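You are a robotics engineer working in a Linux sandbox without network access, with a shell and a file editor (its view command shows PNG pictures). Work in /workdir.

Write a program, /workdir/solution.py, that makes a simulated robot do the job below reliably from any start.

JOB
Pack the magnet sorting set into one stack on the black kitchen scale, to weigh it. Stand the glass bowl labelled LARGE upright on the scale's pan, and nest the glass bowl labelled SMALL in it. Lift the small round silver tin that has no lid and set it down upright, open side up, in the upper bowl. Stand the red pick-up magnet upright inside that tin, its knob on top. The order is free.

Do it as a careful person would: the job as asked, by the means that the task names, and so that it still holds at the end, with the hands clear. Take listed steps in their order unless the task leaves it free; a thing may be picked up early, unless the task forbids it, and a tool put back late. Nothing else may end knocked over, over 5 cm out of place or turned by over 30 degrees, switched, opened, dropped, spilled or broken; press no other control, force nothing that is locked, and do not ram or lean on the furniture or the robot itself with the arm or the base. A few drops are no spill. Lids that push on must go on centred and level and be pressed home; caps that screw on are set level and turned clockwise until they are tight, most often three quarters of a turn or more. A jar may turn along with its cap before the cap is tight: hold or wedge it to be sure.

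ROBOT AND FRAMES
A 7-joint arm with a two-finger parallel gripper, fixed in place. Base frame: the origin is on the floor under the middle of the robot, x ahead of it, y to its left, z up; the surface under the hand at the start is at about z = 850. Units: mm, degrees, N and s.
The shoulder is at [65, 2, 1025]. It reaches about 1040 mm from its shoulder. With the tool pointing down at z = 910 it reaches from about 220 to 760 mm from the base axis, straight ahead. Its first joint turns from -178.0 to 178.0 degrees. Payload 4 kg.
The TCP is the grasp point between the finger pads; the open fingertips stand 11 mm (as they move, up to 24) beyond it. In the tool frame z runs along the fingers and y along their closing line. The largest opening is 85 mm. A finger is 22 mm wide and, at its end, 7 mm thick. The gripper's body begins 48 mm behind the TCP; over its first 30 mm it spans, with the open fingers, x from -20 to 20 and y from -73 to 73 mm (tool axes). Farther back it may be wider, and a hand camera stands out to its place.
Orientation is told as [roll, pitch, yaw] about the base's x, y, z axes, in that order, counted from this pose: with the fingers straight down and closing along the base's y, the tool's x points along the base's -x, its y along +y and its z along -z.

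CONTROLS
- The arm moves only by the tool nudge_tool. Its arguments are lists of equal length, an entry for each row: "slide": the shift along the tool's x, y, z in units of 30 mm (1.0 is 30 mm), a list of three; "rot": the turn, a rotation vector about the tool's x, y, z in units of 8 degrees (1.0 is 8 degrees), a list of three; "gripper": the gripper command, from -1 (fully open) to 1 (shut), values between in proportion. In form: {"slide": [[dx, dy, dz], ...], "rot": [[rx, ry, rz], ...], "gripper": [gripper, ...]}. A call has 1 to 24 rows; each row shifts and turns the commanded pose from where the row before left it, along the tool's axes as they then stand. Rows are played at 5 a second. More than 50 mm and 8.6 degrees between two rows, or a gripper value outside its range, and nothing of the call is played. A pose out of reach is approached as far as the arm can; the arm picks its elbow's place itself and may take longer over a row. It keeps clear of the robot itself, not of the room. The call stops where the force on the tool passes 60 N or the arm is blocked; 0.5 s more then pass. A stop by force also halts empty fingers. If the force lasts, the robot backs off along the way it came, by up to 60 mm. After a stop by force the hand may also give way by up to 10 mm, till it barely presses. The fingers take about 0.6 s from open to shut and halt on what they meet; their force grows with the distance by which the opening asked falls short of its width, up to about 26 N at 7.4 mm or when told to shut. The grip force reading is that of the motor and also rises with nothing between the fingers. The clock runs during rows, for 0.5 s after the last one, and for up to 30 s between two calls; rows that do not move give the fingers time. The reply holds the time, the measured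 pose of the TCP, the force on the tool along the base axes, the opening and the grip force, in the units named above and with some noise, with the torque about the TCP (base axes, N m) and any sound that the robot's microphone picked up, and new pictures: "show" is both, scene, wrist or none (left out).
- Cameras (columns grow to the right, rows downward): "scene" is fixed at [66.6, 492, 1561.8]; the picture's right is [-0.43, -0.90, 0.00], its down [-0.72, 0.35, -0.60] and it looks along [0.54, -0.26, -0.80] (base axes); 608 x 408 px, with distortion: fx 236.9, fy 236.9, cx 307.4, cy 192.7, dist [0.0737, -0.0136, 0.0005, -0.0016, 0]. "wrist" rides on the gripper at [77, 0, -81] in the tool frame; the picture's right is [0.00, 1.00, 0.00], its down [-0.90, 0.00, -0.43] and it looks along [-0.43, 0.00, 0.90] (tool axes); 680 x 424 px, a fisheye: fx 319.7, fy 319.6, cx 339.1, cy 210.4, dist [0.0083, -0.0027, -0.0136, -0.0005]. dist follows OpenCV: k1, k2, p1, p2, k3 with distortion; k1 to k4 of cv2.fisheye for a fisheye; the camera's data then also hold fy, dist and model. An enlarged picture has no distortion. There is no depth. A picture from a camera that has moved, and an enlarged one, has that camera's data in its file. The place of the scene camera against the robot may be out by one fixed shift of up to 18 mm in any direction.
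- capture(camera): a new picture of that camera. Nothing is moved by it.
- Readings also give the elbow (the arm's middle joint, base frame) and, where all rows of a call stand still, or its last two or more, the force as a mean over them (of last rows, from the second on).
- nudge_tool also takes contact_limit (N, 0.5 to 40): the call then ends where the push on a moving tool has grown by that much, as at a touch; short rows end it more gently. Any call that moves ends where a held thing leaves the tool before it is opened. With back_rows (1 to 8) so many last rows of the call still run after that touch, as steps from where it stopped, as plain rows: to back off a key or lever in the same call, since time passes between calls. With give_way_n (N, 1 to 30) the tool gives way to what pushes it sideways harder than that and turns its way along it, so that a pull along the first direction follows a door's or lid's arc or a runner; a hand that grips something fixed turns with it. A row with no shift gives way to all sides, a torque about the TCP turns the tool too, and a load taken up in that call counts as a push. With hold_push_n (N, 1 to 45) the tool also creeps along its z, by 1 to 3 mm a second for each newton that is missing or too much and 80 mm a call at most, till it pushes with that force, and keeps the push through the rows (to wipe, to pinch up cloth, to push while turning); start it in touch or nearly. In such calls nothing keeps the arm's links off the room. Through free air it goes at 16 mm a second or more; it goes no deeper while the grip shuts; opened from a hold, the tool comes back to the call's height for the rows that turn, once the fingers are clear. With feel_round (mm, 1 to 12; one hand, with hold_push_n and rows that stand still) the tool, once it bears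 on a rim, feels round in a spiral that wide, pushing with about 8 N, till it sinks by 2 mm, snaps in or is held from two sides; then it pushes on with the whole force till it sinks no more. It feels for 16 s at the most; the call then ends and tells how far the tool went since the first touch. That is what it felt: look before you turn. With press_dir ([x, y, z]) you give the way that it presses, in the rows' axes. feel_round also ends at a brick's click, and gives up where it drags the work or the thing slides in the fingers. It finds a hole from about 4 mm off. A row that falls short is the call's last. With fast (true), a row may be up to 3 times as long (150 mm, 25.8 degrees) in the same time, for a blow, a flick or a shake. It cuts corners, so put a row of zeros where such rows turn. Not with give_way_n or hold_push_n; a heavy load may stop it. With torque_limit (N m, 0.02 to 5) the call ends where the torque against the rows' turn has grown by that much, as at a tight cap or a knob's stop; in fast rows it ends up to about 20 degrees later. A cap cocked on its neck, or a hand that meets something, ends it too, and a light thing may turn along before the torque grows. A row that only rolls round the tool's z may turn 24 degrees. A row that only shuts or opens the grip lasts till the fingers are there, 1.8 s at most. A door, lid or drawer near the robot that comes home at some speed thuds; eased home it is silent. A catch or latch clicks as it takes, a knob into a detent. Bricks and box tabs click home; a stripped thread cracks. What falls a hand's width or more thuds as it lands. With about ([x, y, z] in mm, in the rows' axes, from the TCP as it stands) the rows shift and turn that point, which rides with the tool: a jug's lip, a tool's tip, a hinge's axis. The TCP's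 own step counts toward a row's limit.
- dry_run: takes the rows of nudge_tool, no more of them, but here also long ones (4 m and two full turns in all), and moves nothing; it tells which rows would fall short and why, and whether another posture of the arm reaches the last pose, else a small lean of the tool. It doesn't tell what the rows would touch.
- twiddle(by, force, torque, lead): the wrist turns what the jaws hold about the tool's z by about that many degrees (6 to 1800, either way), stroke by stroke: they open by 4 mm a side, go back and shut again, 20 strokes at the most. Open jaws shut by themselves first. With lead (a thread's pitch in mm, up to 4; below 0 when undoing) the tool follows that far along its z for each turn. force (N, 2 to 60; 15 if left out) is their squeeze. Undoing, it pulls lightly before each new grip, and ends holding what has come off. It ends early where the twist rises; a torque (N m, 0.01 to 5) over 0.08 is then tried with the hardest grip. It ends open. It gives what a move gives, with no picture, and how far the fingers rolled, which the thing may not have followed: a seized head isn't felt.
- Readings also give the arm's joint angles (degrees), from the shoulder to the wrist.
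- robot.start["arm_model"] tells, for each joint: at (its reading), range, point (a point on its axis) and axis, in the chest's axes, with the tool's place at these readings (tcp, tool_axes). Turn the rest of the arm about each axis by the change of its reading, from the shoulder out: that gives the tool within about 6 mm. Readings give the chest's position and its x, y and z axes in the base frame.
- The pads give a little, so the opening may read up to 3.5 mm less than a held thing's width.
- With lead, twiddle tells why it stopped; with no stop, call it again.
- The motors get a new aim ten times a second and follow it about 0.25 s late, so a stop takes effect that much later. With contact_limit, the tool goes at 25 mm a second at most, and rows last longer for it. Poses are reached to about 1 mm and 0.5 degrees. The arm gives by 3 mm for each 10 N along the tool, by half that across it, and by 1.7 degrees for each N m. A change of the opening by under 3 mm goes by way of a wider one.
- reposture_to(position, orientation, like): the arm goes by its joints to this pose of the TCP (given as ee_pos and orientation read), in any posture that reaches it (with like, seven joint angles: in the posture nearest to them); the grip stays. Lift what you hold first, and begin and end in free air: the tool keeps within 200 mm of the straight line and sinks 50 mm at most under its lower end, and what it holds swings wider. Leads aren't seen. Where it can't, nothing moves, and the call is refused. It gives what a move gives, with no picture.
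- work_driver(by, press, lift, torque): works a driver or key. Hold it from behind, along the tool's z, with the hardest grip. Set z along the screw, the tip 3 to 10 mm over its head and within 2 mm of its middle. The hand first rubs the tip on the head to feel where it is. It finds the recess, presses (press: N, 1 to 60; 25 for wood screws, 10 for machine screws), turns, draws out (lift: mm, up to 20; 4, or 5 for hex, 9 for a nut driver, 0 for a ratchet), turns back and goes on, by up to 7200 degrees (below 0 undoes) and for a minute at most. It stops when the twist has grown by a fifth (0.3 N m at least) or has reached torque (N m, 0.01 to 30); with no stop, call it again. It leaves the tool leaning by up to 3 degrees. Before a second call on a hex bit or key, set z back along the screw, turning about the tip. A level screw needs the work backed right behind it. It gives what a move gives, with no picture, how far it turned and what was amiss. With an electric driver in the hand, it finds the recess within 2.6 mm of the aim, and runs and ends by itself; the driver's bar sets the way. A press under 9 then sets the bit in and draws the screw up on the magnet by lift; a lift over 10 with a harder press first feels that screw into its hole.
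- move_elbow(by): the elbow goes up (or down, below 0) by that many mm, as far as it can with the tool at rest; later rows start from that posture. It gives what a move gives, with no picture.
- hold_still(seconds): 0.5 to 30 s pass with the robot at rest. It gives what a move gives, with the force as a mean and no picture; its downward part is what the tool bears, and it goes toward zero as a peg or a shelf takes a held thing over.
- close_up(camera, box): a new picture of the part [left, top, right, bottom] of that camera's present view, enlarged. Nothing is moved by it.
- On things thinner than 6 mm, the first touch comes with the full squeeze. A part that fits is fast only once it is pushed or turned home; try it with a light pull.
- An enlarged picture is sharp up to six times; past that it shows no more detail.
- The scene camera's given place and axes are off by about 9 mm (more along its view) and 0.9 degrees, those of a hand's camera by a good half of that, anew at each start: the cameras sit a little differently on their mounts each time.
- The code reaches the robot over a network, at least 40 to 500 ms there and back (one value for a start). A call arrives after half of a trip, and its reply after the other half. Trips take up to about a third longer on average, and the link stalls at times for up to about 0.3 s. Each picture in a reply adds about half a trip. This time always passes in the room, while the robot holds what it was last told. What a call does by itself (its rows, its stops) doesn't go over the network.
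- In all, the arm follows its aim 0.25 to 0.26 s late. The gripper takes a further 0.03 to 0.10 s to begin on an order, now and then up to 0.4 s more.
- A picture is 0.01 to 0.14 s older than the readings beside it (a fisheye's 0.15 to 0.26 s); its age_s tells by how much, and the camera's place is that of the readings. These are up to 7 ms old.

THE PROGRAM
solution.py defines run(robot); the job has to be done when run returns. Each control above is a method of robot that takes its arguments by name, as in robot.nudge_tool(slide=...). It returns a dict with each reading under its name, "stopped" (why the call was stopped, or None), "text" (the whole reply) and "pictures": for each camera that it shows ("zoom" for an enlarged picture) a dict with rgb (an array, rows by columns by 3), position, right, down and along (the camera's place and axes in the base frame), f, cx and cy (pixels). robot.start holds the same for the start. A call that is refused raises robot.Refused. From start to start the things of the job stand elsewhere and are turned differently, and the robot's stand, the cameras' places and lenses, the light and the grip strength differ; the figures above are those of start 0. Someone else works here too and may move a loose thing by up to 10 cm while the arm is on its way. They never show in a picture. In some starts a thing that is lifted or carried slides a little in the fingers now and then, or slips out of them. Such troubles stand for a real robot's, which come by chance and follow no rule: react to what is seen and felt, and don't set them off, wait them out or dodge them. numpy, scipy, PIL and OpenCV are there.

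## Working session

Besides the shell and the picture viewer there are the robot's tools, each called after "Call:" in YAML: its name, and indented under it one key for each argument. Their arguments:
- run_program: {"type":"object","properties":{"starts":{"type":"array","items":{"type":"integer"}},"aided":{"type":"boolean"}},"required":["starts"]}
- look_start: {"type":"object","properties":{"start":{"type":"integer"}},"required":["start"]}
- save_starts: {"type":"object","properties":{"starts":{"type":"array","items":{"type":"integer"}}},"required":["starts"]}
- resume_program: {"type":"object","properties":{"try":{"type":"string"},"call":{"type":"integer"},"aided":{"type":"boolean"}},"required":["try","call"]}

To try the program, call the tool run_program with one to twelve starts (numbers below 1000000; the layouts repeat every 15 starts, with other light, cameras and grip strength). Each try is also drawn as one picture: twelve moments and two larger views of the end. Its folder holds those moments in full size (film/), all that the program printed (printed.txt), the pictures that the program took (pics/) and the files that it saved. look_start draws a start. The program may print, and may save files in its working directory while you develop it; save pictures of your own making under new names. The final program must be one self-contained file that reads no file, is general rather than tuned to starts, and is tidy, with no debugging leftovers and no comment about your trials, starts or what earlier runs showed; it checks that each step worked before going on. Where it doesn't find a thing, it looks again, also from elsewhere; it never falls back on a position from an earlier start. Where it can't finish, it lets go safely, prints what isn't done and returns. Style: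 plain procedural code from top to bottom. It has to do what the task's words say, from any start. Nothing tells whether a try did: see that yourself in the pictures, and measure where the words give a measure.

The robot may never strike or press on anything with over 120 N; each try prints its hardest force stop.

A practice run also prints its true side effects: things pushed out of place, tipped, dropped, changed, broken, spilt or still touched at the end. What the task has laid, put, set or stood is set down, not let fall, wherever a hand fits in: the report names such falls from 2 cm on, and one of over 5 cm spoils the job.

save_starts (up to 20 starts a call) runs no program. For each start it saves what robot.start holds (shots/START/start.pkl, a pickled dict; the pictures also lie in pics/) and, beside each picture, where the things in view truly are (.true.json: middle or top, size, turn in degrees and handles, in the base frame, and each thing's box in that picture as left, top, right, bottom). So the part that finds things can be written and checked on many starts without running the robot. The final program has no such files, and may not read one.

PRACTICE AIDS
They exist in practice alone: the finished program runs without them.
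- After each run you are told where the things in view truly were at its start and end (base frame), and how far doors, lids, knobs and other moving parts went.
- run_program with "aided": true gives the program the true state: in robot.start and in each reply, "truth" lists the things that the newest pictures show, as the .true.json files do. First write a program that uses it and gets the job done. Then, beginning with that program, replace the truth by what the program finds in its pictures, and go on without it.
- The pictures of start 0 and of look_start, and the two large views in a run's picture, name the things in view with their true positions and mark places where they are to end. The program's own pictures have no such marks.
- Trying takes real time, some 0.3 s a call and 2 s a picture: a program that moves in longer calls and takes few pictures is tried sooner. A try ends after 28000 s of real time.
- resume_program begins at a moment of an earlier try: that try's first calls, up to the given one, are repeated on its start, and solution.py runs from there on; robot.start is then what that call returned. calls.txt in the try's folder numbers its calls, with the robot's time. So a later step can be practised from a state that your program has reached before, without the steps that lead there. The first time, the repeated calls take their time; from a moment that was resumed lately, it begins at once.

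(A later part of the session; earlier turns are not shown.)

View /workdir/v/scene_0.png

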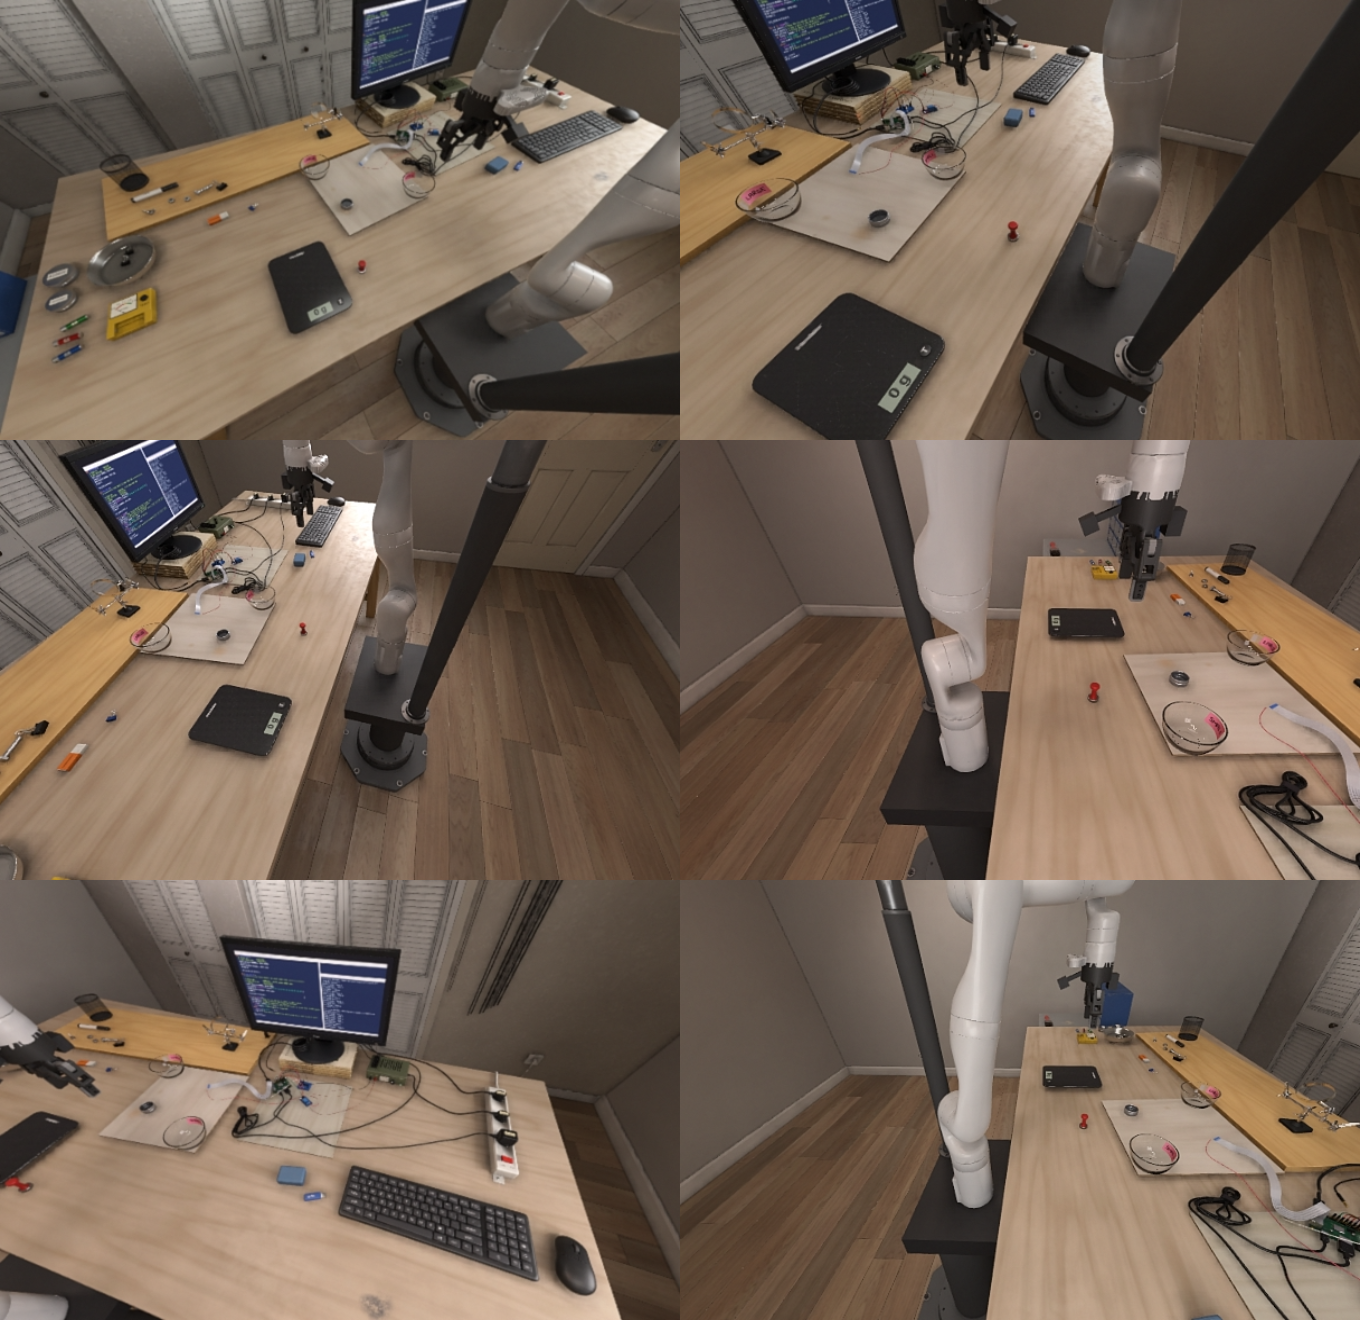

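View /workdir/v/wrist_0.png

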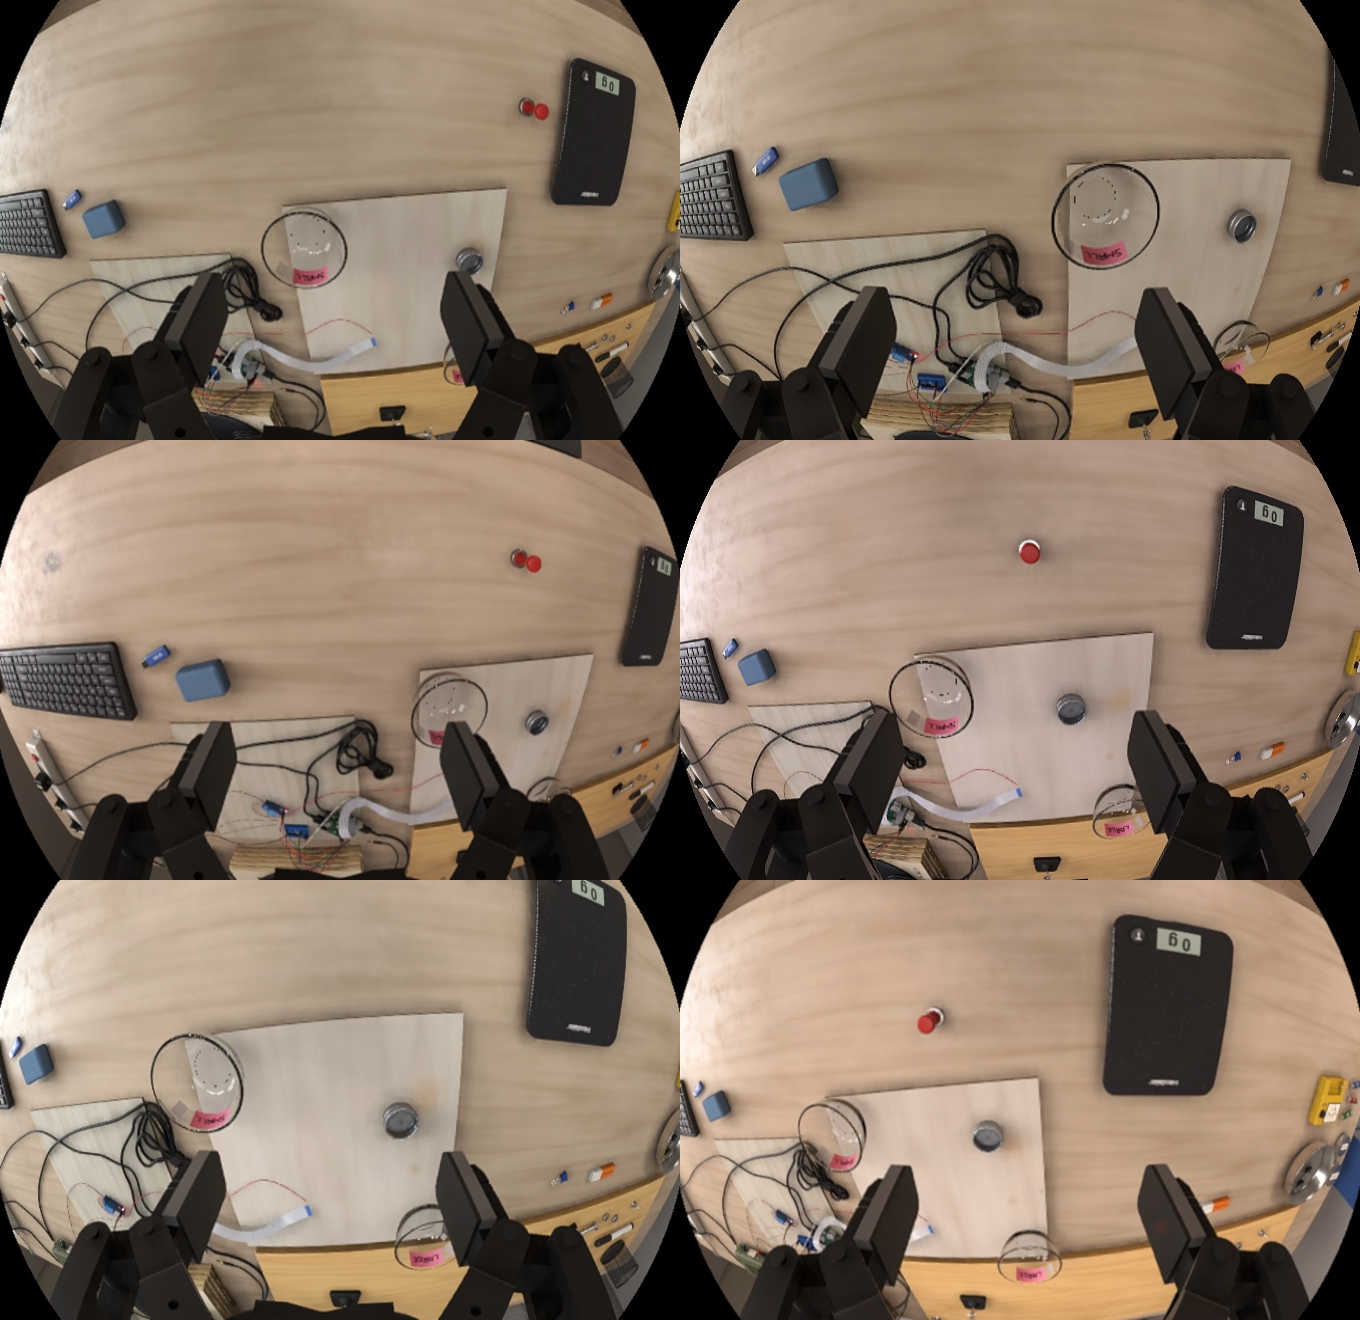

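```bash
cd /workdir; mkdir -p dev; cat > dev/base.py <<'EOF'
import numpy as np, cv2, pickle, json
from scipy.spatial.transform import Rotation as Rot
DOWN = np.diag([-1.0, 1.0, -1.0])
S = {}
def rot_of(rpy): return Rot.from_euler('xyz', rpy, degrees=True).as_matrix() @ DOWN
def rpy_of(R): return Rot.from_matrix(R @ DOWN).as_euler('xyz', degrees=True)
def note(r):
    if 'ee_pos' in r:
        S['p'] = np.array(r['ee_pos'], float); S['R'] = rot_of(r['orientation']); S['r'] = r
    return r
def rows_to(p0, R0, p, R, step=40, turn=8.0):
    rv = Rot.from_matrix(R0.T @ R).as_rotvec(degrees=True)
    n = int(max(1, np.ceil(np.linalg.norm(p - p0) / step), np.ceil(np.linalg.norm(rv) / turn)))
    sl, ro = [], []
    for i in range(n):
        Ri = R0 @ Rot.from_rotvec(rv * i / n, degrees=True).as_matrix()
        sl.append((Ri.T @ (p - p0) / n / 30).tolist()); ro.append((rv / n / 8).tolist())
    return sl, ro
def go(robot, p, R=None, g=None, step=40, **kw):
    p = np.array(p, float)
    if R is None: R = S['R']
    if g is not None: S['g'] = g
    sl, ro = rows_to(S['p'], S['R'], p, R, step)
    for i in range(0, len(sl), 24):
        r = note(robot.nudge_tool(slide=sl[i:i+24], rot=ro[i:i+24], gripper=[S['g']] * len(sl[i:i+24]), **kw))
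        if r['stopped']: print('STOP', r['stopped']); break
    return r
def grip(robot, g, n=1):
    S['g'] = g
    return note(robot.nudge_tool(slide=[[0,0,0]]*n, rot=[[0,0,0]]*n, gripper=[g]*n))
def project(pic, P):
    P = np.asarray(P, float) - pic['position']
    x, y, z = P @ pic['right'], P @ pic['down'], P @ pic['along']
    m = pic.get('model')
    if m == 'fisheye':
        r = np.hypot(x, y) + 1e-9; t = np.arctan2(r, z); k = pic['dist']
        td = t * (1 + k[0]*t**2 + k[1]*t**4 + k[2]*t**6 + k[3]*t**8)
        a, b = x / r * td, y / r * td
    else:
        a, b = x / z, y / z
        if m == 'radial':
            k = pic['dist']; r2 = a*a + b*b; s = 1 + k[0]*r2 + k[1]*r2**2 + k[4]*r2**3
            a, b = a*s + 2*k[2]*a*b + k[3]*(r2+2*a*a), b*s + k[2]*(r2+2*b*b) + 2*k[3]*a*b
    return np.stack([pic['cx'] + pic['f']*a, pic['cy'] + pic.get('fy', pic['f'])*b], -1)
def zoom_at(robot, cam, pic, P, half):
    u, v = project(pic, P)
    d = np.linalg.norm(np.array(P) - pic['position'])
    h = half * pic['f'] / d
    return robot.close_up(camera=cam, box=[int(u-h), int(v-h), int(u+h), int(v+h)])
def brief(r):
    print(r['time'], r['ee_pos'], r['orientation'], 'F', r['wrist_force'], 'T', r['torque'], 'w', r['grip_width'], r['grasp_force'], r['stopped'])
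def tr(r, names=('glass bowl','silver disc tin','pick-up magnet')):
    for t in r.get('truth', []):
        if t['name'] in names: print('   ', t['name'], t['centre'], 'tilt', t.get('tilt'), t.get('foot_top_z'))
EOF
cat dev/base.py > solution.py; cat >> solution.py <<'EOF'
def run(robot):
    note(robot.start); S['g'] = -1
    print(type(robot.start['truth']), str(robot.start['truth'])[:300])
    pts = dict(large=[731,290,890], small=[499,16,890], tin=[548,254,871], mag=[325,316,872], scale=[368,465,868])
    for k,(p,yaw) in enumerate([([450,16,1010],0),([500,254,980],0),([640,290,1020],0),([300,316,980],0),([330,465,1050],0)]):
        r = go(robot, p, rot_of([0,0,yaw]), show='wrist')
        print(r['text'])
        pic = r['pictures']['wrist']
        name = ['small','tin','large','mag','scale'][k]
        z = zoom_at(robot, 'wrist', pic, pts[name], dict(small=65,large=65,tin=35,mag=35,scale=120)[name])
        print(z['text'], {a:(b if a!='rgb' else b.shape) for a,b in z['pictures']['zoom'].items()})
    # side views
    r = go(robot, [400,16,1050], rot_of([0,0,0]))
    r = go(robot, [390,16,925], rot_of([0,-45,0]), show='wrist'); brief(r)
    zoom_at(robot, 'wrist', r['pictures']['wrist'], pts['small'], 65)
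    r = go(robot, [400,16,1050], rot_of([0,0,0]))
    for p, o in [([735,272,905],[0,0,110]),([735,272,905],[0,0,-70]),([735,272,905],[20,0,110]),([735,272,905],[-20,0,-70])]:
        sl, ro = rows_to(S['p'], S['R'], np.array(p,float), rot_of(o), 100, 20)
        print(robot.dry_run(slide=sl, rot=ro, gripper=[-1]*len(sl)))
EOF
```

```text
(no output)
```

Call:
run_program:
  starts: [0]
  aided: true

```text
start 0: the program crashed; ended at 7 s after 6 calls; force stops 0; side effects: none; picture: runs/002_start0/film.png
truly, at the start (base frame, mm): glass bowl middle [731.0, 290.0, 890.0], turned -90.0 degrees; kitchen scale pan top [368.0, 465.0, 868.0], turned -90.0 degrees; glass bowl middle [499.0, 16.0, 890.0], turned -90.0 degrees; silver disc tin middle [548.0, 254.0, 871.0], turned 61.0 degrees; pick-up magnet middle [325.0, 316.0, 872.0], turned -118.0 degrees; plywood base board middle [619.0, 155.0, 856.0], turned -85.0 degrees; tied cable bundle middle [607.0, -82.0, 861.0], turned -90.0 degrees
truly, at the end (base frame, mm): glass bowl middle [731.0, 290.0, 890.0], turned -90.0 degrees; kitchen scale pan top [368.0, 465.0, 868.0], turned -90.0 degrees; glass bowl middle [499.0, 16.0, 890.0], turned -90.0 degrees; silver disc tin middle [548.0, 254.0, 871.0], turned 61.0 degrees; pick-up magnet middle [325.0, 316.0, 872.0], turned -118.0 degrees; plywood base board middle [619.0, 155.0, 856.0], turned -85.0 degrees; kitchen scale middle [350.0, 465.0, 859.0], turned -90.0 degrees; bend of the ribbon cable middle [746.0, 30.0, 884.0], turned to 0.0 degrees (shut -80.0, open 80.0); blue binder clip lever middle [692.0, 525.0, 855.0], turned to -0.0 degrees (shut 0.0, open 160.0); blue binder clip jaw middle [683.0, 540.0, 856.0], turned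 to -0.0 degrees (shut 0.0, open 38.0); blue binder clip middle [683.0, 540.0, 854.0], turned -150.0 degrees; kitchen scale tare button middle [264.0, 410.0, 869.0], slid to -0.0 (shut 0.0, open 2.0); bend of the ribbon cable middle [741.0, -25.0, 879.0], turned to 0.1 degrees (shut -80.0, open 80.0); tied cable bundle middle [607.0, -82.0, 861.0], turned -90.0 degrees; left clip arm middle [928.0, 246.0, 938.0], turned to -0.0 degrees (shut -50.0, open 60.0); magnifier middle [930.0, 182.0, 982.0], turned to 0.0 degrees (shut -60.0, open 35.0)
truly, parts that move: bend of the ribbon cable turns from -80 (shut) to 80 (open) degrees: 0 at the start, 0 to 0 on the way, 0 at the end; bend of the ribbon cable turns from -80 (shut) to 80 (open) degrees: 0.1 at the start, 0.1 to 0.1 on the way, 0.1 at the end; bend of the ribbon cable turns from -80 (shut) to 80 (open) degrees: 0 at the start, 0 to 0 on the way, 0 at the end; bend of the ribbon cable turns from -80 (shut) to 80 (open) degrees: 0.1 at the start, 0.1 to 0.1 on the way, 0.1 at the end; bend of the ribbon cable turns from -80 (shut) to 80 (open) degrees: -0 at the start, -0 to -0 on the way, -0 at the end; bend of the ribbon cable turns from -80 (shut) to 80 (open) degrees: 0 at the start, 0 to 0 on the way, 0 at the end; kitchen scale tare button slides from 0 (shut) to 2 (open) mm: -0 at the start, -0 to -0 on the way, -0 at the end; blue binder clip lever turns from 0 (shut) to 160 (open) degrees: -0 at the start, -0 to -0 on the way, -0 at the end
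sition: [-0.0, 0.0, 1024.7]
chest axes: [[1.0, 0.0, 0.0], [0.0, 1.0, 0.0], [0.0, 0.0, 1.0]]
3.58 times; it has an f, cx and cy of its own {'position': array([ 369.6,   19.4, 1089.1]), 'right': array([ 0.0026,  1.    , -0.0011]), 'down': array([ 0.9023, -0.0019,  0.4312]), 'along': array([ 0.4312, -0.0021, -0.9023]), 'f': 1143.5, 'cx': 358.5, 'cy': 171.3, 'age_s': 0.198, 'rgb': (680, 680, 3)}
time: 4.3
ee_pos: [501.7, 251.7, 978.9]
orientation: [-0.2, 0.1, -0.1]
wrist_force: [-0.3, 0.0, -1.9]
torque: [0.01, 0.03, -0.02]
grip_width: 84.9
grasp_force: 0.0
joint angles: [172.3, -46.7, 108.4, 80.0, 44.0, 84.1, 117.6]
elbow: [361.6, -27.5, 1316.3]
joints allow a turn about the tool's z of: [300.0, -70.0]
chest position: [-0.0, 0.0, 1024.7]
chest axes: [[1.0, 0.0, 0.0], [0.0, 1.0, 0.0], [0.0, 0.0, 1.0]]
6.62 times; it has an f, cx and cy of its own {'position': array([ 424.1,  251.3, 1060.7]), 'right': array([ 0.0027,  1.    , -0.0019]), 'down': array([ 0.9024, -0.0016,  0.4309]), 'along': array([ 0.4309, -0.0029, -0.9024]), 'f': 2116.9, 'cx': 309.1, 'cy': 49.5, 'age_s': 0.192, 'rgb': (680, 680, 3)}
time: 6.2
ee_pos: [550.0, 263.3, 994.8]
orientation: [0.2, 0.0, -0.1]
wrist_force: [0.2, -0.4, -0.5]
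torque: [-0.02, 0.01, -0.05]
grip_width: 84.9
grasp_force: 0.1
joint angles: [175.3, -57.7, 95.2, 66.8, 58.1, 97.8, 116.9]
elbow: [412.6, -16.1, 1252.4]
out of reach, approached as far as the arm can: row 2 (row 2: joint 1 at its end (1 is at the shoulder); short by 22.0 mm and 0.0 degrees)
joints allow a turn about the tool's z of: [290.0, -60.0]
chest position: [-0.0, 0.0, 1024.7]
chest axes: [[1.0, 0.0, 0.0], [0.0, 1.0, 0.0], [0.0, 0.0, 1.0]]
Traceback (most recent call last):
  File "solution.py", line 64, in run
    z = zoom_at(robot, 'wrist', pic, pts[name], dict(small=65,large=65,tin=35,mag=35,scale=120)[name])
  File "solution.py", line 49, in zoom_at
    return robot.close_up(camera=cam, box=[int(u-h), int(v-h), int(u+h), int(v+h)])
           ~~~~~~~~~~~~~~^^^^^^^^^^^^^^^^^^^^^^^^^^^^^^^^^^^^^^^^^^^^^^^^^^^^^^^^^^
Refused: 435 is not a number from 0 to 424
```

```bash
cd /workdir; ls runs/002_start0 runs/002_start0/pics; cat runs/002_start0/calls.txt; head -30 runs/002_start0/printed.txt; python3 -c "
import cv2,glob,numpy as np
fs=sorted(glob.glob('runs/002_start0/pics/*zoom*.png'))
cv2.imwrite('v/a.png',np.hstack([cv2.imread(f) for f in fs]))"
```

```text
runs/002_start0:
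calls.txt
film
film.png
pics
printed.txt
solution.py

runs/002_start0/pics:
000_scene.json
000_scene.png
000_wrist.json
000_wrist.png
001_wrist.json
001_wrist.png
002_zoom.json
002_zoom.png
003_wrist.json
003_wrist.png
004_zoom.json
004_zoom.png
005_wrist.json
005_wrist.png
1 1.8 s nudge_tool
2 2.1 s close_up
3 4.3 s nudge_tool
4 4.6 s close_up
5 6.2 s nudge_tool
<class 'list'> [{'name': 'glass bowl', 'centre': [731.0, 290.0, 890.0], 'size': [105.0, 105.0, 56.0], 'yaw': -90.0, 'tilt': 0, 'foot_top_z': [862.0, 918.0]}, {'name': 'kitchen scale pan', 'top': [368.0, 465.0, 868.0], 'size': [146.0, 140.0], 'yaw': -90.0}, {'name': 'glass bowl', 'centre': [499.0, 16.0, 890.0], 'si
time: 1.8
ee_pos: [447.3, 19.5, 1007.3]
orientation: [0.0, 0.1, -0.1]
wrist_force: [-0.2, -0.3, 0.2]
torque: [0.02, -0.01, -0.01]
grip_width: 84.9
grasp_force: 0.2
joint angles: [127.0, -39.0, 89.8, 100.3, 39.3, 82.2, 136.2]
elbow: [225.2, -200.0, 1355.4]
joints allow a turn about the tool's z of: [350.0, -60.0]
chest position: [-0.0, 0.0, 1024.7]
chest axes: [[1.0, 0.0, 0.0], [0.0, 1.0, 0.0], [0.0, 0.0, 1.0]]
3.58 times; it has an f, cx and cy of its own {'position': array([ 369.6,   19.4, 1089.1]), 'right': array([ 0.0026,  1.    , -0.0011]), 'down': array([ 0.9023, -0.0019,  0.4312]), 'along': array([ 0.4312, -0.0021, -0.9023]), 'f': 1143.5, 'cx': 358.5, 'cy': 171.3, 'age_s': 0.198, 'rgb': (680, 680, 3)}
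time: 4.3
ee_pos: [501.7, 251.7, 978.9]
orientation: [-0.2, 0.1, -0.1]
wrist_force: [-0.3, 0.0, -1.9]
torque: [0.01, 0.03, -0.02]
grip_width: 84.9
grasp_force: 0.0
joint angles: [172.3, -46.7, 108.4, 80.0, 44.0, 84.1, 117.6]
elbow: [361.6, -27.5, 1316.3]
joints allow a turn about the tool's z of: [300.0, -70.0]
chest position: [-0.0, 0.0, 1024.7]
chest axes: [[1.0, 0.0, 0.0], [0.0, 1.0, 0.0], [0.0, 0.0, 1.0]]
6.62 times; it has an f, cx and cy of its own {'position': array([ 424.1,  251.3, 1060.7]), 'right': array([ 0.0027,  1.    , -0.0019]), 'down': array([ 0.9024, -0.0016,  0.4309]), 'along': array([ 0.4309, -0.0029, -0.9024]), 'f': 2116.9, 'cx': 309.1, 'cy': 49.5, 'age_s': 0.192, 'rgb': (680, 680, 3)}
time: 6.2
ee_pos: [550.0, 263.3, 994.8]
orientation: [0.2, 0.0, -0.1]
```

View /workdir/v/a.png

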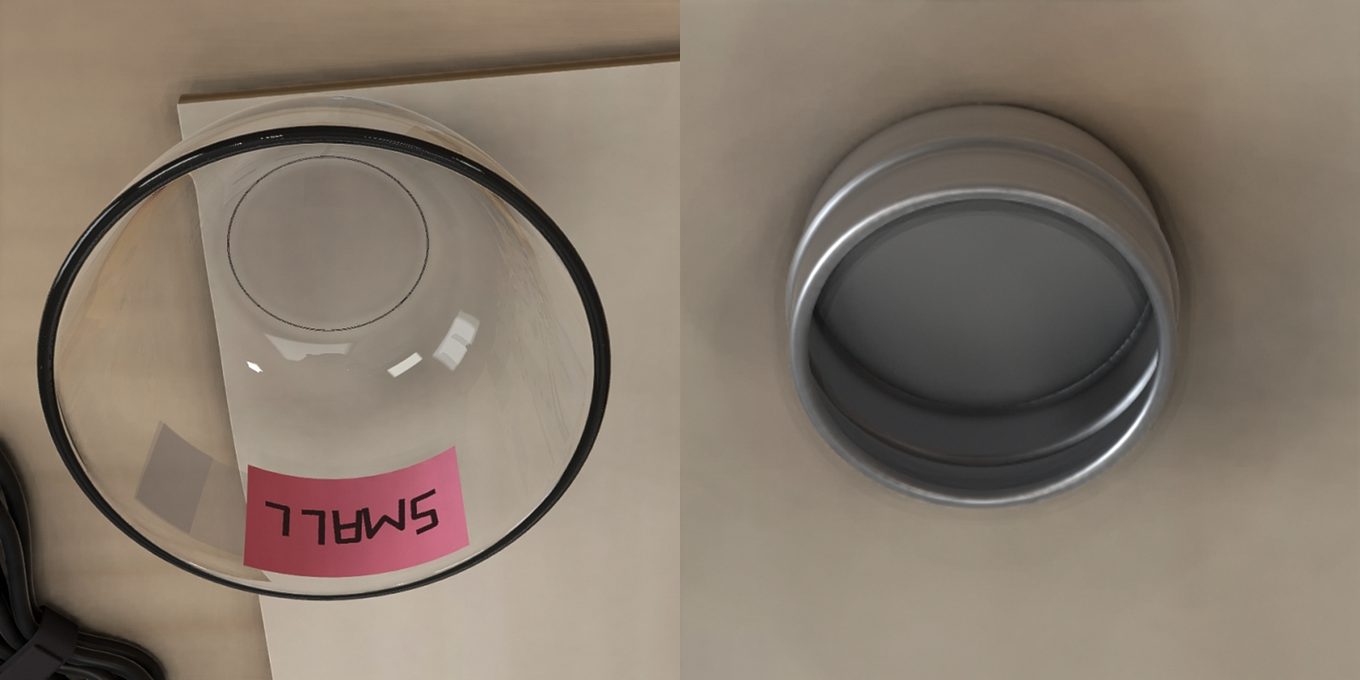

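```bash
cd /workdir; cat > dev/kin.py <<'EOF'
import numpy as np, pickle
from scipy.spatial.transform import Rotation as Rot
from scipy.optimize import least_squares
from base import *
d=pickle.load(open('/workdir/shots/0/start.pkl','rb'))
M=d['arm_model']; C=np.array(d['chest position']); CA=np.array(d['chest axes'])
at=np.array(M['at']); pt=np.array(M['point']); ax=np.array(M['axis']); ax/=np.linalg.norm(ax,axis=1)[:,None]; rng=np.array(M['range'])
def fk(q):
    R=np.eye(3); t=np.zeros(3); pts=[]
    for i in range(7):
        pts.append(R@pt[i]+t+C)
        Ri=Rot.from_rotvec(ax[i]*(q[i]-at[i]),degrees=True).as_matrix()
        t=R@(pt[i]-Ri@pt[i])+t; R=R@Ri
    return R@np.array(M['tcp'])+t+C, R@np.array(M['tool_axes']).T, np.array(pts)
def ik(p,R,q0,w=0.02):
    def f(q):
        a,b,_=fk(q)
        return np.r_[a-p, 5*Rot.from_matrix(R.T@b).as_rotvec(degrees=True), w*(q-q0)]
    s=least_squares(f,np.clip(q0,rng[:,0]+1,rng[:,1]-1),bounds=(rng[:,0],rng[:,1]))
    return s.x, np.abs(s.fun[:6]).max()
if __name__=='__main__':
    np.set_printoptions(precision=1,suppress=True,linewidth=150)
    for q in [[0,0,0,2,0,0,0],[0,30,0,90,0,60,0],[0,30,0,90,0,60,90],[0,30,0,90,0,60,-90],[0,30,170,90,0,60,0],[175,-30,175,90,0,60,90]]:
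        a,b,P=fk(np.array(q,float)); print(q,a,rpy_of(b),P[3],P[5])
    for s in range(20):
        e=pickle.load(open(f'/workdir/shots/{s}/start.pkl','rb')); print(s,e['joint angles'],e['ee_pos'],fk(np.array(e['joint angles']))[0], e['elbow'], e['chest position'])
EOF
cd dev; python3 kin.py
```

```text
[0, 0, 0, 2, 0, 0, 0] [  81.7    1.4 2069. ] [-180.    2.    0.] [  59.9   -5.4 1445.5] [  70.9    1.2 1759.6]
[0, 30, 0, 90, 0, 60, 0] [542.6   1.4 922.5] [  -0.   -0. -180.] [ 270.3   -5.4 1389.1] [ 542.6    1.2 1232. ]
[0, 30, 0, 90, 0, 60, 90] [542.6   1.4 922.5] [ -0.   0. -90.] [ 270.3   -5.4 1389.1] [ 542.6    1.2 1232. ]
[0, 30, 0, 90, 0, 60, -90] [542.7   1.4 922.5] [ 0. -0. 90.] [ 270.3   -5.4 1389.1] [ 542.6    1.2 1232. ]
[0, 30, 170, 90, 0, 60, 0] [-261.6 -106.2 1386.8] [ 9.8 59.3 17.1] [ 271.4  -18.  1388.5] [   4.3  -79.1 1542.8]
[175, -30, 175, 90, 0, 60, 90] [543.9  23.7 924. ] [  0.1   2.5 -90.7] [ 270.6   -0.2 1389.4] [ 543.3   10.  1233.2]
0 [116.7, -26.5, 70.5, 86.2, 25.5, 101.9, 137.4] [372.4, 53.7, 1162.4] [ 372.7   54.  1162.5] [150.0, -161.3, 1403.6] [-0.0, 0.0, 1024.7]
1 [6.2, 12.6, 30.3, 82.1, -6.3, 87.0, -156.2] [444.6, -117.0, 1108.1] [ 444.8 -116.8 1108. ] [156.2, 4.0, 1435.4] [0.2, -0.1, 1024.7]
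2 [-18.0, 13.2, 22.0, 72.8, -4.9, 94.9, -140.9] [399.3, -228.3, 1151.1] [ 399.2 -228.2 1150.7] [151.8, -36.7, 1434.3] [-0.0, -0.1, 1024.9]
3 [116.7, -23.2, 73.2, 88.4, 22.4, 97.9, 138.4] [369.6, 72.2, 1150.5] [ 369.7   72.8 1150.6] [138.0, -140.6, 1414.5] [0.0, -0.0, 1024.7]
4 [-37.9, 26.2, -73.6, 80.1, 25.1, 91.8, 146.9] [456.0, 57.8, 1108.1] [ 456.    57.9 1108.1] [196.5, -119.3, 1404.9] [0.1, 0.1, 1024.8]
5 [41.1, 14.0, -1.8, 70.0, 0.4, 96.0, 137.2] [364.9, 279.7, 1156.5] [ 364.7  280.2 1156.5] [138.8, 62.8, 1433.9] [0.1, -0.0, 1024.7]
6 [31.1, 13.5, -7.3, 79.6, 1.7, 87.0, 141.7] [388.6, 245.6, 1108.5] [ 388.5  245.5 1108.4] [147.9, 44.0, 1434.3] [-0.2, -0.0, 1024.7]
7 [44.1, 13.8, 0.2, 79.0, -0.1, 87.2, 136.1] [357.8, 288.5, 1108.1] [ 357.2  288.7 1108.5] [138.2, 67.4, 1434.0] [-0.1, 0.0, 1024.6]
8 [-1.7, 1.7, 28.5, 75.1, -0.8, 103.4, -150.0] [343.4, -153.7, 1208.4] [ 343.5 -153.8 1208.5] [76.2, -6.1, 1445.1] [-0.0, -0.1, 1024.8]
9 [-3.1, 16.4, -37.9, 65.7, 10.2, 101.1, 148.3] [433.0, 154.6, 1182.1] [ 433.2  154.3 1181.4] [174.9, -11.1, 1432.0] [0.0, -0.1, 1024.8]
10 [52.3, 3.1, -0.3, 85.7, 0.0, 91.2, 127.4] [263.8, 268.3, 1141.9] [ 263.6  268.4 1142. ] [80.2, 11.5, 1445.7] [-0.0, 0.1, 1024.8]
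11 [-1.8, 1.3, 19.0, 75.7, -0.4, 103.1, -159.4] [360.6, -107.8, 1207.0] [ 360.  -108.1 1206.9] [69.2, -5.2, 1444.8] [0.0, 0.0, 1024.7]
12 [57.3, 4.7, 0.3, 71.6, 0.0, 103.7, 123.0] [244.2, 286.2, 1209.1] [ 243.9  285.8 1209. ] [80.7, 28.0, 1445.1] [0.1, -0.0, 1024.8]
13 [41.9, 4.2, 0.1, 67.4, 0.0, 108.3, 138.2] [304.7, 220.5, 1234.0] [ 304.8  220.7 1234.1] [87.8, 16.4, 1443.5] [-0.1, 0.0, 1024.8]
14 [111.6, -23.9, 72.2, 86.6, 23.1, 100.3, 143.4] [374.2, 39.3, 1161.1] [ 373.8   39.2 1160.8] [132.6, -151.0, 1412.9] [-0.1, -0.1, 1024.8]
15 [116.8, -23.3, 72.7, 78.2, 23.4, 107.6, 141.9] [372.9, 50.2, 1201.8] [ 373.    49.9 1201.8] [140.4, -139.0, 1413.4] [-0.0, -0.0, 1024.9]
16 [116.5, -26.5, 70.3, 84.7, 25.6, 103.4, 138.0] [373.0, 49.9, 1170.4] [ 372.9   49.6 1170.2] [147.3, -160.0, 1403.5] [-0.0, 0.0, 1024.8]
17 [21.4, 14.0, -16.7, 79.6, 4.0, 87.0, 142.2] [398.7, 228.9, 1108.3] [ 398.9  229.  1107.8] [156.3, 30.6, 1434.2] [0.0, -0.2, 1024.8]
18 [48.5, 14.4, -1.1, 78.3, 0.2, 87.3, 130.4] [331.8, 318.3, 1108.2] [ 331.4  318.3 1108.1] [132.3, 76.5, 1432.3] [-0.1, -0.0, 1024.9]
19 [55.9, 7.4, 22.8, 78.6, -2.9, 94.5, 146.6] [354.8, 222.0, 1156.9] [ 354.4  222.5 1156.9] [98.3, 43.3, 1443.9] [0.1, -0.2, 1024.8]
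```

```bash
cd /workdir; cat >> dev/base.py <<'EOF'
def zoom_at(robot, cam, pic, P, half):
    u, v = project(pic, P)
    d = np.linalg.norm(np.array(P) - pic['position'])
    h = half * pic['f'] / d
    H, W = pic['rgb'].shape[:2]
    return robot.close_up(camera=cam, box=[int(max(0,u-h)), int(max(0,v-h)), int(min(W,u+h)), int(min(H,v+h))])
def repost(robot, p, o):
    h = np.degrees(np.arctan2(p[1], p[0]-60))
    q7 = (o[2] - h) % 360 - 180
    return note(robot.reposture_to(position=list(map(float,p)), orientation=list(map(float,o)), like=[h, 15, 0, 75, 0, 90, q7]))
def J(r): print('   J', r['joint angles'])
EOF
cat dev/base.py > solution.py; cat >> solution.py <<'EOF'
def run(robot):
    note(robot.start); S['g'] = -1
    pts = dict(large=[731,290,890], small=[499,16,890], tin=[548,254,871], mag=[325,316,872], scale=[368,465,868])
    r = repost(robot, [400,50,1200], [0,0,-90]); brief(r); J(r)
    r = note(robot.hold_still(seconds=0.5)); brief(r)
    r = note(robot.capture(camera='wrist'))
    r = go(robot, [400,300,1200], rot_of([0,0,-90]), show='wrist'); brief(r); J(r)
    r = note(robot.hold_still(seconds=0.5)); brief(r)
    r = note(robot.hold_still(seconds=0.5)); brief(r)
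    # side view of small bowl from +y
    R = rot_of([0,0,-90]) @ Rot.from_euler('y', -50, degrees=True).as_matrix()
    print(R)
    r = go(robot, [440,130,1050], R); brief(r); J(r)
    r = go(robot, [440,130,905], R, show='wrist'); brief(r); J(r)
    r = note(robot.hold_still(seconds=0.5)); brief(r)
    zoom_at(robot, 'wrist', note(robot.capture(camera='wrist'))['pictures']['wrist'], pts['small'], 65)
    r = go(robot, [440,130,1050], R); brief(r); J(r)
    r = go(robot, [325,400,1050], R); brief(r); J(r)
    r = go(robot, [325,400,930], R, show='wrist'); brief(r); J(r)
    zoom_at(robot, 'wrist', r['pictures']['wrist'], pts['mag'], 35)
    r = go(robot, [400,300,1100], rot_of([0,0,-70])); brief(r); J(r)
    zoom_at(robot, 'scene', robot.start['pictures']['scene'], S['p'] + [0,0,50], 130)
    for p, o in [([735,272,905],[0,0,-70]),([735,272,905],[10,0,-70]),([735,272,905],[-10,0,-70]),([735,272,905],[20,0,-70]),([735,272,1000],[10,0,-70]),([735,272,1000],[20,0,-70])]:
        sl, ro = rows_to(S['p'], S['R'], np.array(p,float), rot_of(o), 100, 20)
        print(p, o, rot_of(o)[:,2], robot.dry_run(slide=sl, rot=ro, gripper=[-1]*len(sl))['text'])
EOF
```

```text
(no output)
```

Call:
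run_program:
  starts: [0]
  aided: true

```text
start 0: the program ran to its end; ended at 30 s after 23 calls; force stops 0; side effects: none; picture: runs/003_start0/film.png
truly, at the start (base frame, mm): glass bowl middle [731.0, 290.0, 890.0], turned -90.0 degrees; kitchen scale pan top [368.0, 465.0, 868.0], turned -90.0 degrees; glass bowl middle [499.0, 16.0, 890.0], turned -90.0 degrees; silver disc tin middle [548.0, 254.0, 871.0], turned 61.0 degrees; pick-up magnet middle [325.0, 316.0, 872.0], turned -118.0 degrees; plywood base board middle [619.0, 155.0, 856.0], turned -85.0 degrees; tied cable bundle middle [607.0, -82.0, 861.0], turned -90.0 degrees
truly, at the end (base frame, mm): glass bowl middle [731.0, 290.0, 890.0], turned -90.0 degrees; kitchen scale pan top [368.0, 465.0, 868.0], turned -90.0 degrees; glass bowl middle [499.0, 16.0, 890.0], turned -90.0 degrees; silver disc tin middle [548.0, 254.0, 871.0], turned 61.0 degrees; pick-up magnet middle [325.0, 316.0, 872.0], turned -118.0 degrees; kitchen scale tare button middle [264.0, 410.0, 869.0], slid to -0.0 (shut 0.0, open 2.0); kitchen scale middle [350.0, 465.0, 859.0], turned -90.0 degrees; plywood base board middle [619.0, 155.0, 856.0], turned -85.0 degrees; blue binder clip lever middle [692.0, 525.0, 855.0], turned to -0.0 degrees (shut 0.0, open 160.0); blue binder clip jaw middle [683.0, 540.0, 856.0], turned to -0.0 degrees (shut 0.0, open 38.0); blue binder clip lever middle [691.0, 525.0, 852.0], turned to -0.0 degrees (shut 0.0, open 160.0); blue binder clip middle [683.0, 540.0, 854.0], turned -150.0 degrees
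truly, parts that move: kitchen scale tare button slides from 0 (shut) to 2 (open) mm: -0 at the start, -0 to -0 on the way, -0 at the end; bend of the ribbon cable turns from -80 (shut) to 80 (open) degrees: 0 at the start, 0 to 0 on the way, 0 at the end; bend of the ribbon cable turns from -80 (shut) to 80 (open) degrees: 0 at the start, 0 to 0 on the way, 0 at the end; bend of the ribbon cable turns from -80 (shut) to 80 (open) degrees: 0.1 at the start, 0.1 to 0.1 on the way, 0.1 at the end; bend of the ribbon cable turns from -80 (shut) to 80 (open) degrees: 0.1 at the start, 0.1 to 0.1 on the way, 0.1 at the end; bend of the ribbon cable turns from -80 (shut) to 80 (open) degrees: -0 at the start, -0 to -0 on the way, -0 at the end; blue binder clip lever turns from 0 (shut) to 160 (open) degrees: -0 at the start, -0 to -0 on the way, -0 at the end; blue binder clip jaw turns from 0 (shut) to 38 (open) degrees: -0 at the start, -0 to -0 on the way, -0 at the end
 0.1 None
10.0 [396.6, 300.6, 1199.8] [-0.1, 0.2, -90.1] F [-0.1, -0.3, -0.1] T [0.01, 0.0, -0.03] w 84.9 0.1 None
   J [34.5, 21.5, -12.7, 51.9, 4.6, 106.9, 44.9]
11.3 [396.7, 300.6, 1199.6] [-0.1, 0.2, -90.1] F [0.3, -1.3, -0.8] T [0.01, 0.0, 0.02] w 84.9 0.1 None
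12.5 [396.7, 300.6, 1199.7] [-0.1, 0.2, -90.1] F [0.3, 0.1, -0.9] T [-0.01, -0.02, 0.01] w 84.9 0.0 None
[[-1.42727521e-16  1.00000000e+00  1.70096036e-16]
 [ 6.42787610e-01  2.22044605e-16 -7.66044443e-01]
 [-7.66044443e-01  0.00000000e+00 -6.42787610e-01]]
14.6 [442.6, 129.0, 1049.5] [-0.4, -49.9, -89.7] F [0.2, -0.8, 1.6] T [0.08, 0.02, 0.02] w 84.9 0.1 None
   J [40.8, 35.0, -4.7, 77.8, 36.3, 105.1, 41.9]
17.0 [436.2, 132.7, 905.6] [0.1, -49.9, -90.2] F [0.3, -0.6, -0.9] T [-0.02, -0.01, 0.03] w 84.9 0.1 None
   J [42.3, 45.4, -3.3, 88.0, 34.8, 88.0, 29.7]
18.3 [436.3, 132.6, 905.4] [0.1, -49.9, -90.2] F [-0.5, 0.4, 0.9] T [0.05, -0.02, -0.02] w 84.9 0.0 None
21.1 [442.8, 126.0, 1047.2] [-0.1, -50.1, -89.8] F [0.7, 0.8, 0.4] T [-0.01, 0.01, 0.0] w 84.9 0.1 None
   J [41.4, 34.8, -3.4, 78.7, 36.1, 104.1, 42.1]
24.1 [367.9, 305.4, 1050.7] [0.4, -50.1, -90.1] F [0.3, -0.2, 0.0] T [0.01, -0.02, 0.03] w 84.9 0.0 None
   J [79.0, 53.4, 50.0, 53.3, 3.0, 117.4, 58.4]
25.6 [347.9, 351.5, 991.6] [1.0, -49.3, -90.5] F [-0.1, -0.3, 0.4] T [-0.03, 0.01, 0.01] w 84.9 0.0 None
   J [79.9, 59.6, 47.1, 49.2, -2.4, 117.4, 51.2]
28.1 [397.6, 302.8, 1102.7] [-0.1, -0.2, -69.8] F [0.0, 0.0, 0.5] T [-0.02, -0.02, 0.0] w 84.9 0.1 None
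   J [68.3, 21.7, 41.3, 73.4, -13.9, 90.0, 81.2]
[735, 272, 905] [0, 0, -70] [ 0.  0. -1.] would fall short: row 4 (row 4: joint 4 at its end (1 is at the shoulder); short by 25.0 mm and 0.0 degrees; no clear posture reaches the last pose from here; it does with the tool turned by [5.0, -14.0, 0.0] degrees about the base axes)
[735, 272, 905] [10, 0, -70] [ 0.16317591  0.05939117 -0.98480775] every row is in reach
[735, 272, 905] [-10, 0, -70] [-0.16317591 -0.05939117 -0.98480775] would fall short: row 4 (row 4: joint 4, 6 at its end (1 is at the shoulder); short by 98.0 mm and 2.0 degrees; no clear posture reaches the last pose from here; it does with the tool turned by [10.0, -28.0, 0.0] degrees about the base axes)
[735, 272, 905] [20, 0, -70] [ 0.3213938   0.11697778 -0.93969262] every row is in reach
[735, 272, 1000] [10, 0, -70] [ 0.16317591  0.05939117 -0.98480775] every row is in reach
[735, 272, 1000] [20, 0, -70] [ 0.3213938   0.11697778 -0.93969262] every row is in reach
```

```bash
cd /workdir; head -8 runs/003_start0/printed.txt; ls runs/003_start0/pics/*.png; cat > dev/mont.py <<'EOF'
import cv2,sys,numpy as np
def mont(ims,cols=2,w=680,out='/workdir/v/a.png'):
    ims=[cv2.imread(i) if isinstance(i,str) else i for i in ims]
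    ims=[cv2.resize(i,(w,int(i.shape[0]*w/i.shape[1])),interpolation=cv2.INTER_AREA) for i in ims]
    rows=[]
    for k in range(0,len(ims),cols):
        r=ims[k:k+cols]; h=max(i.shape[0] for i in r)
        r=[np.vstack([i,np.zeros((h-i.shape[0],w,3),np.uint8)]) for i in r]+[np.zeros((h,w,3),np.uint8)]*(cols-len(r))
        rows.append(np.hstack(r))
    cv2.imwrite(out,np.vstack(rows))
if __name__=='__main__': mont(sys.argv[3:],int(sys.argv[1]),int(sys.argv[2]))
EOF
cd runs/003_start0/pics; python3 ../../../dev/mont.py 2 680 001_wrist.png 002_wrist.png $(ls *zoom.png | sed -n '1p;3p')
```

```text
5.6 [400.3, 49.9, 1199.5] [0.1, -0.2, -89.9] F [0.7, -0.1, -0.3] T [-0.04, -0.01, 0.0] w 84.9 0.0 None
   J [13.7, 4.7, 6.2, 73.3, -0.3, 101.9, 82.4]
6.8 [400.2, 50.0, 1199.7] [0.2, -0.2, -89.9] F [0.2, -0.8, -0.3] T [0.0, -0.03, 0.0] w 84.9 0.1 None
10.0 [396.6, 300.6, 1199.8] [-0.1, 0.2, -90.1] F [-0.1, -0.3, -0.1] T [0.01, 0.0, -0.03] w 84.9 0.1 None
   J [34.5, 21.5, -12.7, 51.9, 4.6, 106.9, 44.9]
11.3 [396.7, 300.6, 1199.6] [-0.1, 0.2, -90.1] F [0.3, -1.3, -0.8] T [0.01, 0.0, 0.02] w 84.9 0.1 None
12.5 [396.7, 300.6, 1199.7] [-0.1, 0.2, -90.1] F [0.3, 0.1, -0.9] T [-0.01, -0.02, 0.01] w 84.9 0.0 None
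[[-1.42727521e-16  1.00000000e+00  1.70096036e-16]
runs/003_start0/pics/000_scene.png
runs/003_start0/pics/000_wrist.png
runs/003_start0/pics/004_wrist.png
runs/003_start0/pics/005_wrist.png
runs/003_start0/pics/010_wrist.png
runs/003_start0/pics/013_wrist.png
runs/003_start0/pics/014_zoom.png
runs/003_start0/pics/018_wrist.png
runs/003_start0/pics/019_zoom.png
runs/003_start0/pics/021_zoom.png[ WARN:0@0.010] global loadsave.cpp:275 findDecoder imread_('001_wrist.png'): can't open/read file: check file path/integrity
[ WARN:0@0.010] global loadsave.cpp:275 findDecoder imread_('002_wrist.png'): can't open/read file: check file path/integrity
Traceback (most recent call last):
  File "/workdir/runs/003_start0/pics/../../../dev/mont.py", line 11, in <module>
    if __name__=='__main__': mont(sys.argv[3:],int(sys.argv[1]),int(sys.argv[2]))
                             ~~~~^^^^^^^^^^^^^^^^^^^^^^^^^^^^^^^^^^^^^^^^^^^^^^^^
  File "/workdir/runs/003_start0/pics/../../../dev/mont.py", line 4, in mont
    ims=[cv2.resize(i,(w,int(i.shape[0]*w/i.shape[1])),interpolation=cv2.INTER_AREA) for i in ims]
                             ^^^^^^^
AttributeError: 'NoneType' object has no attribute 'shape'
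```

View /workdir/v/a.png

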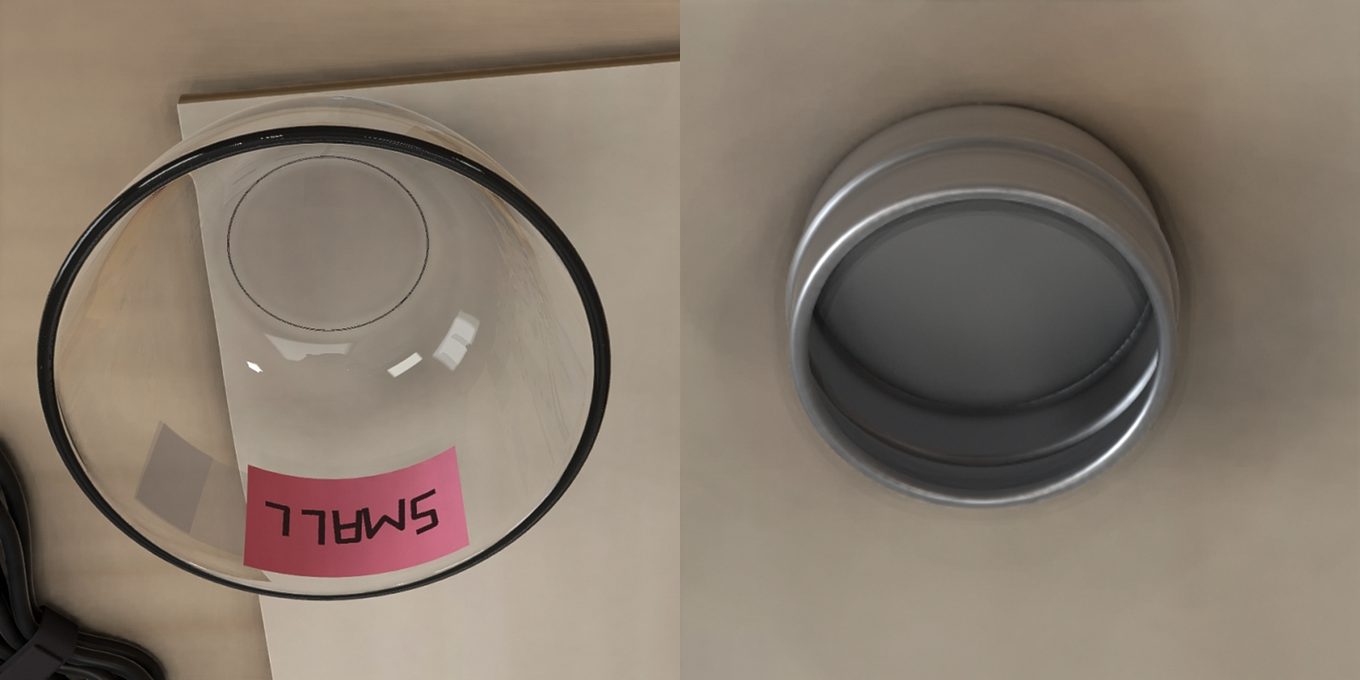

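```bash
cd /workdir/runs/003_start0/pics; python3 ../../../dev/mont.py 2 600 004_wrist.png 005_wrist.png 014_zoom.png 019_zoom.png
```

```text
(no output)
```

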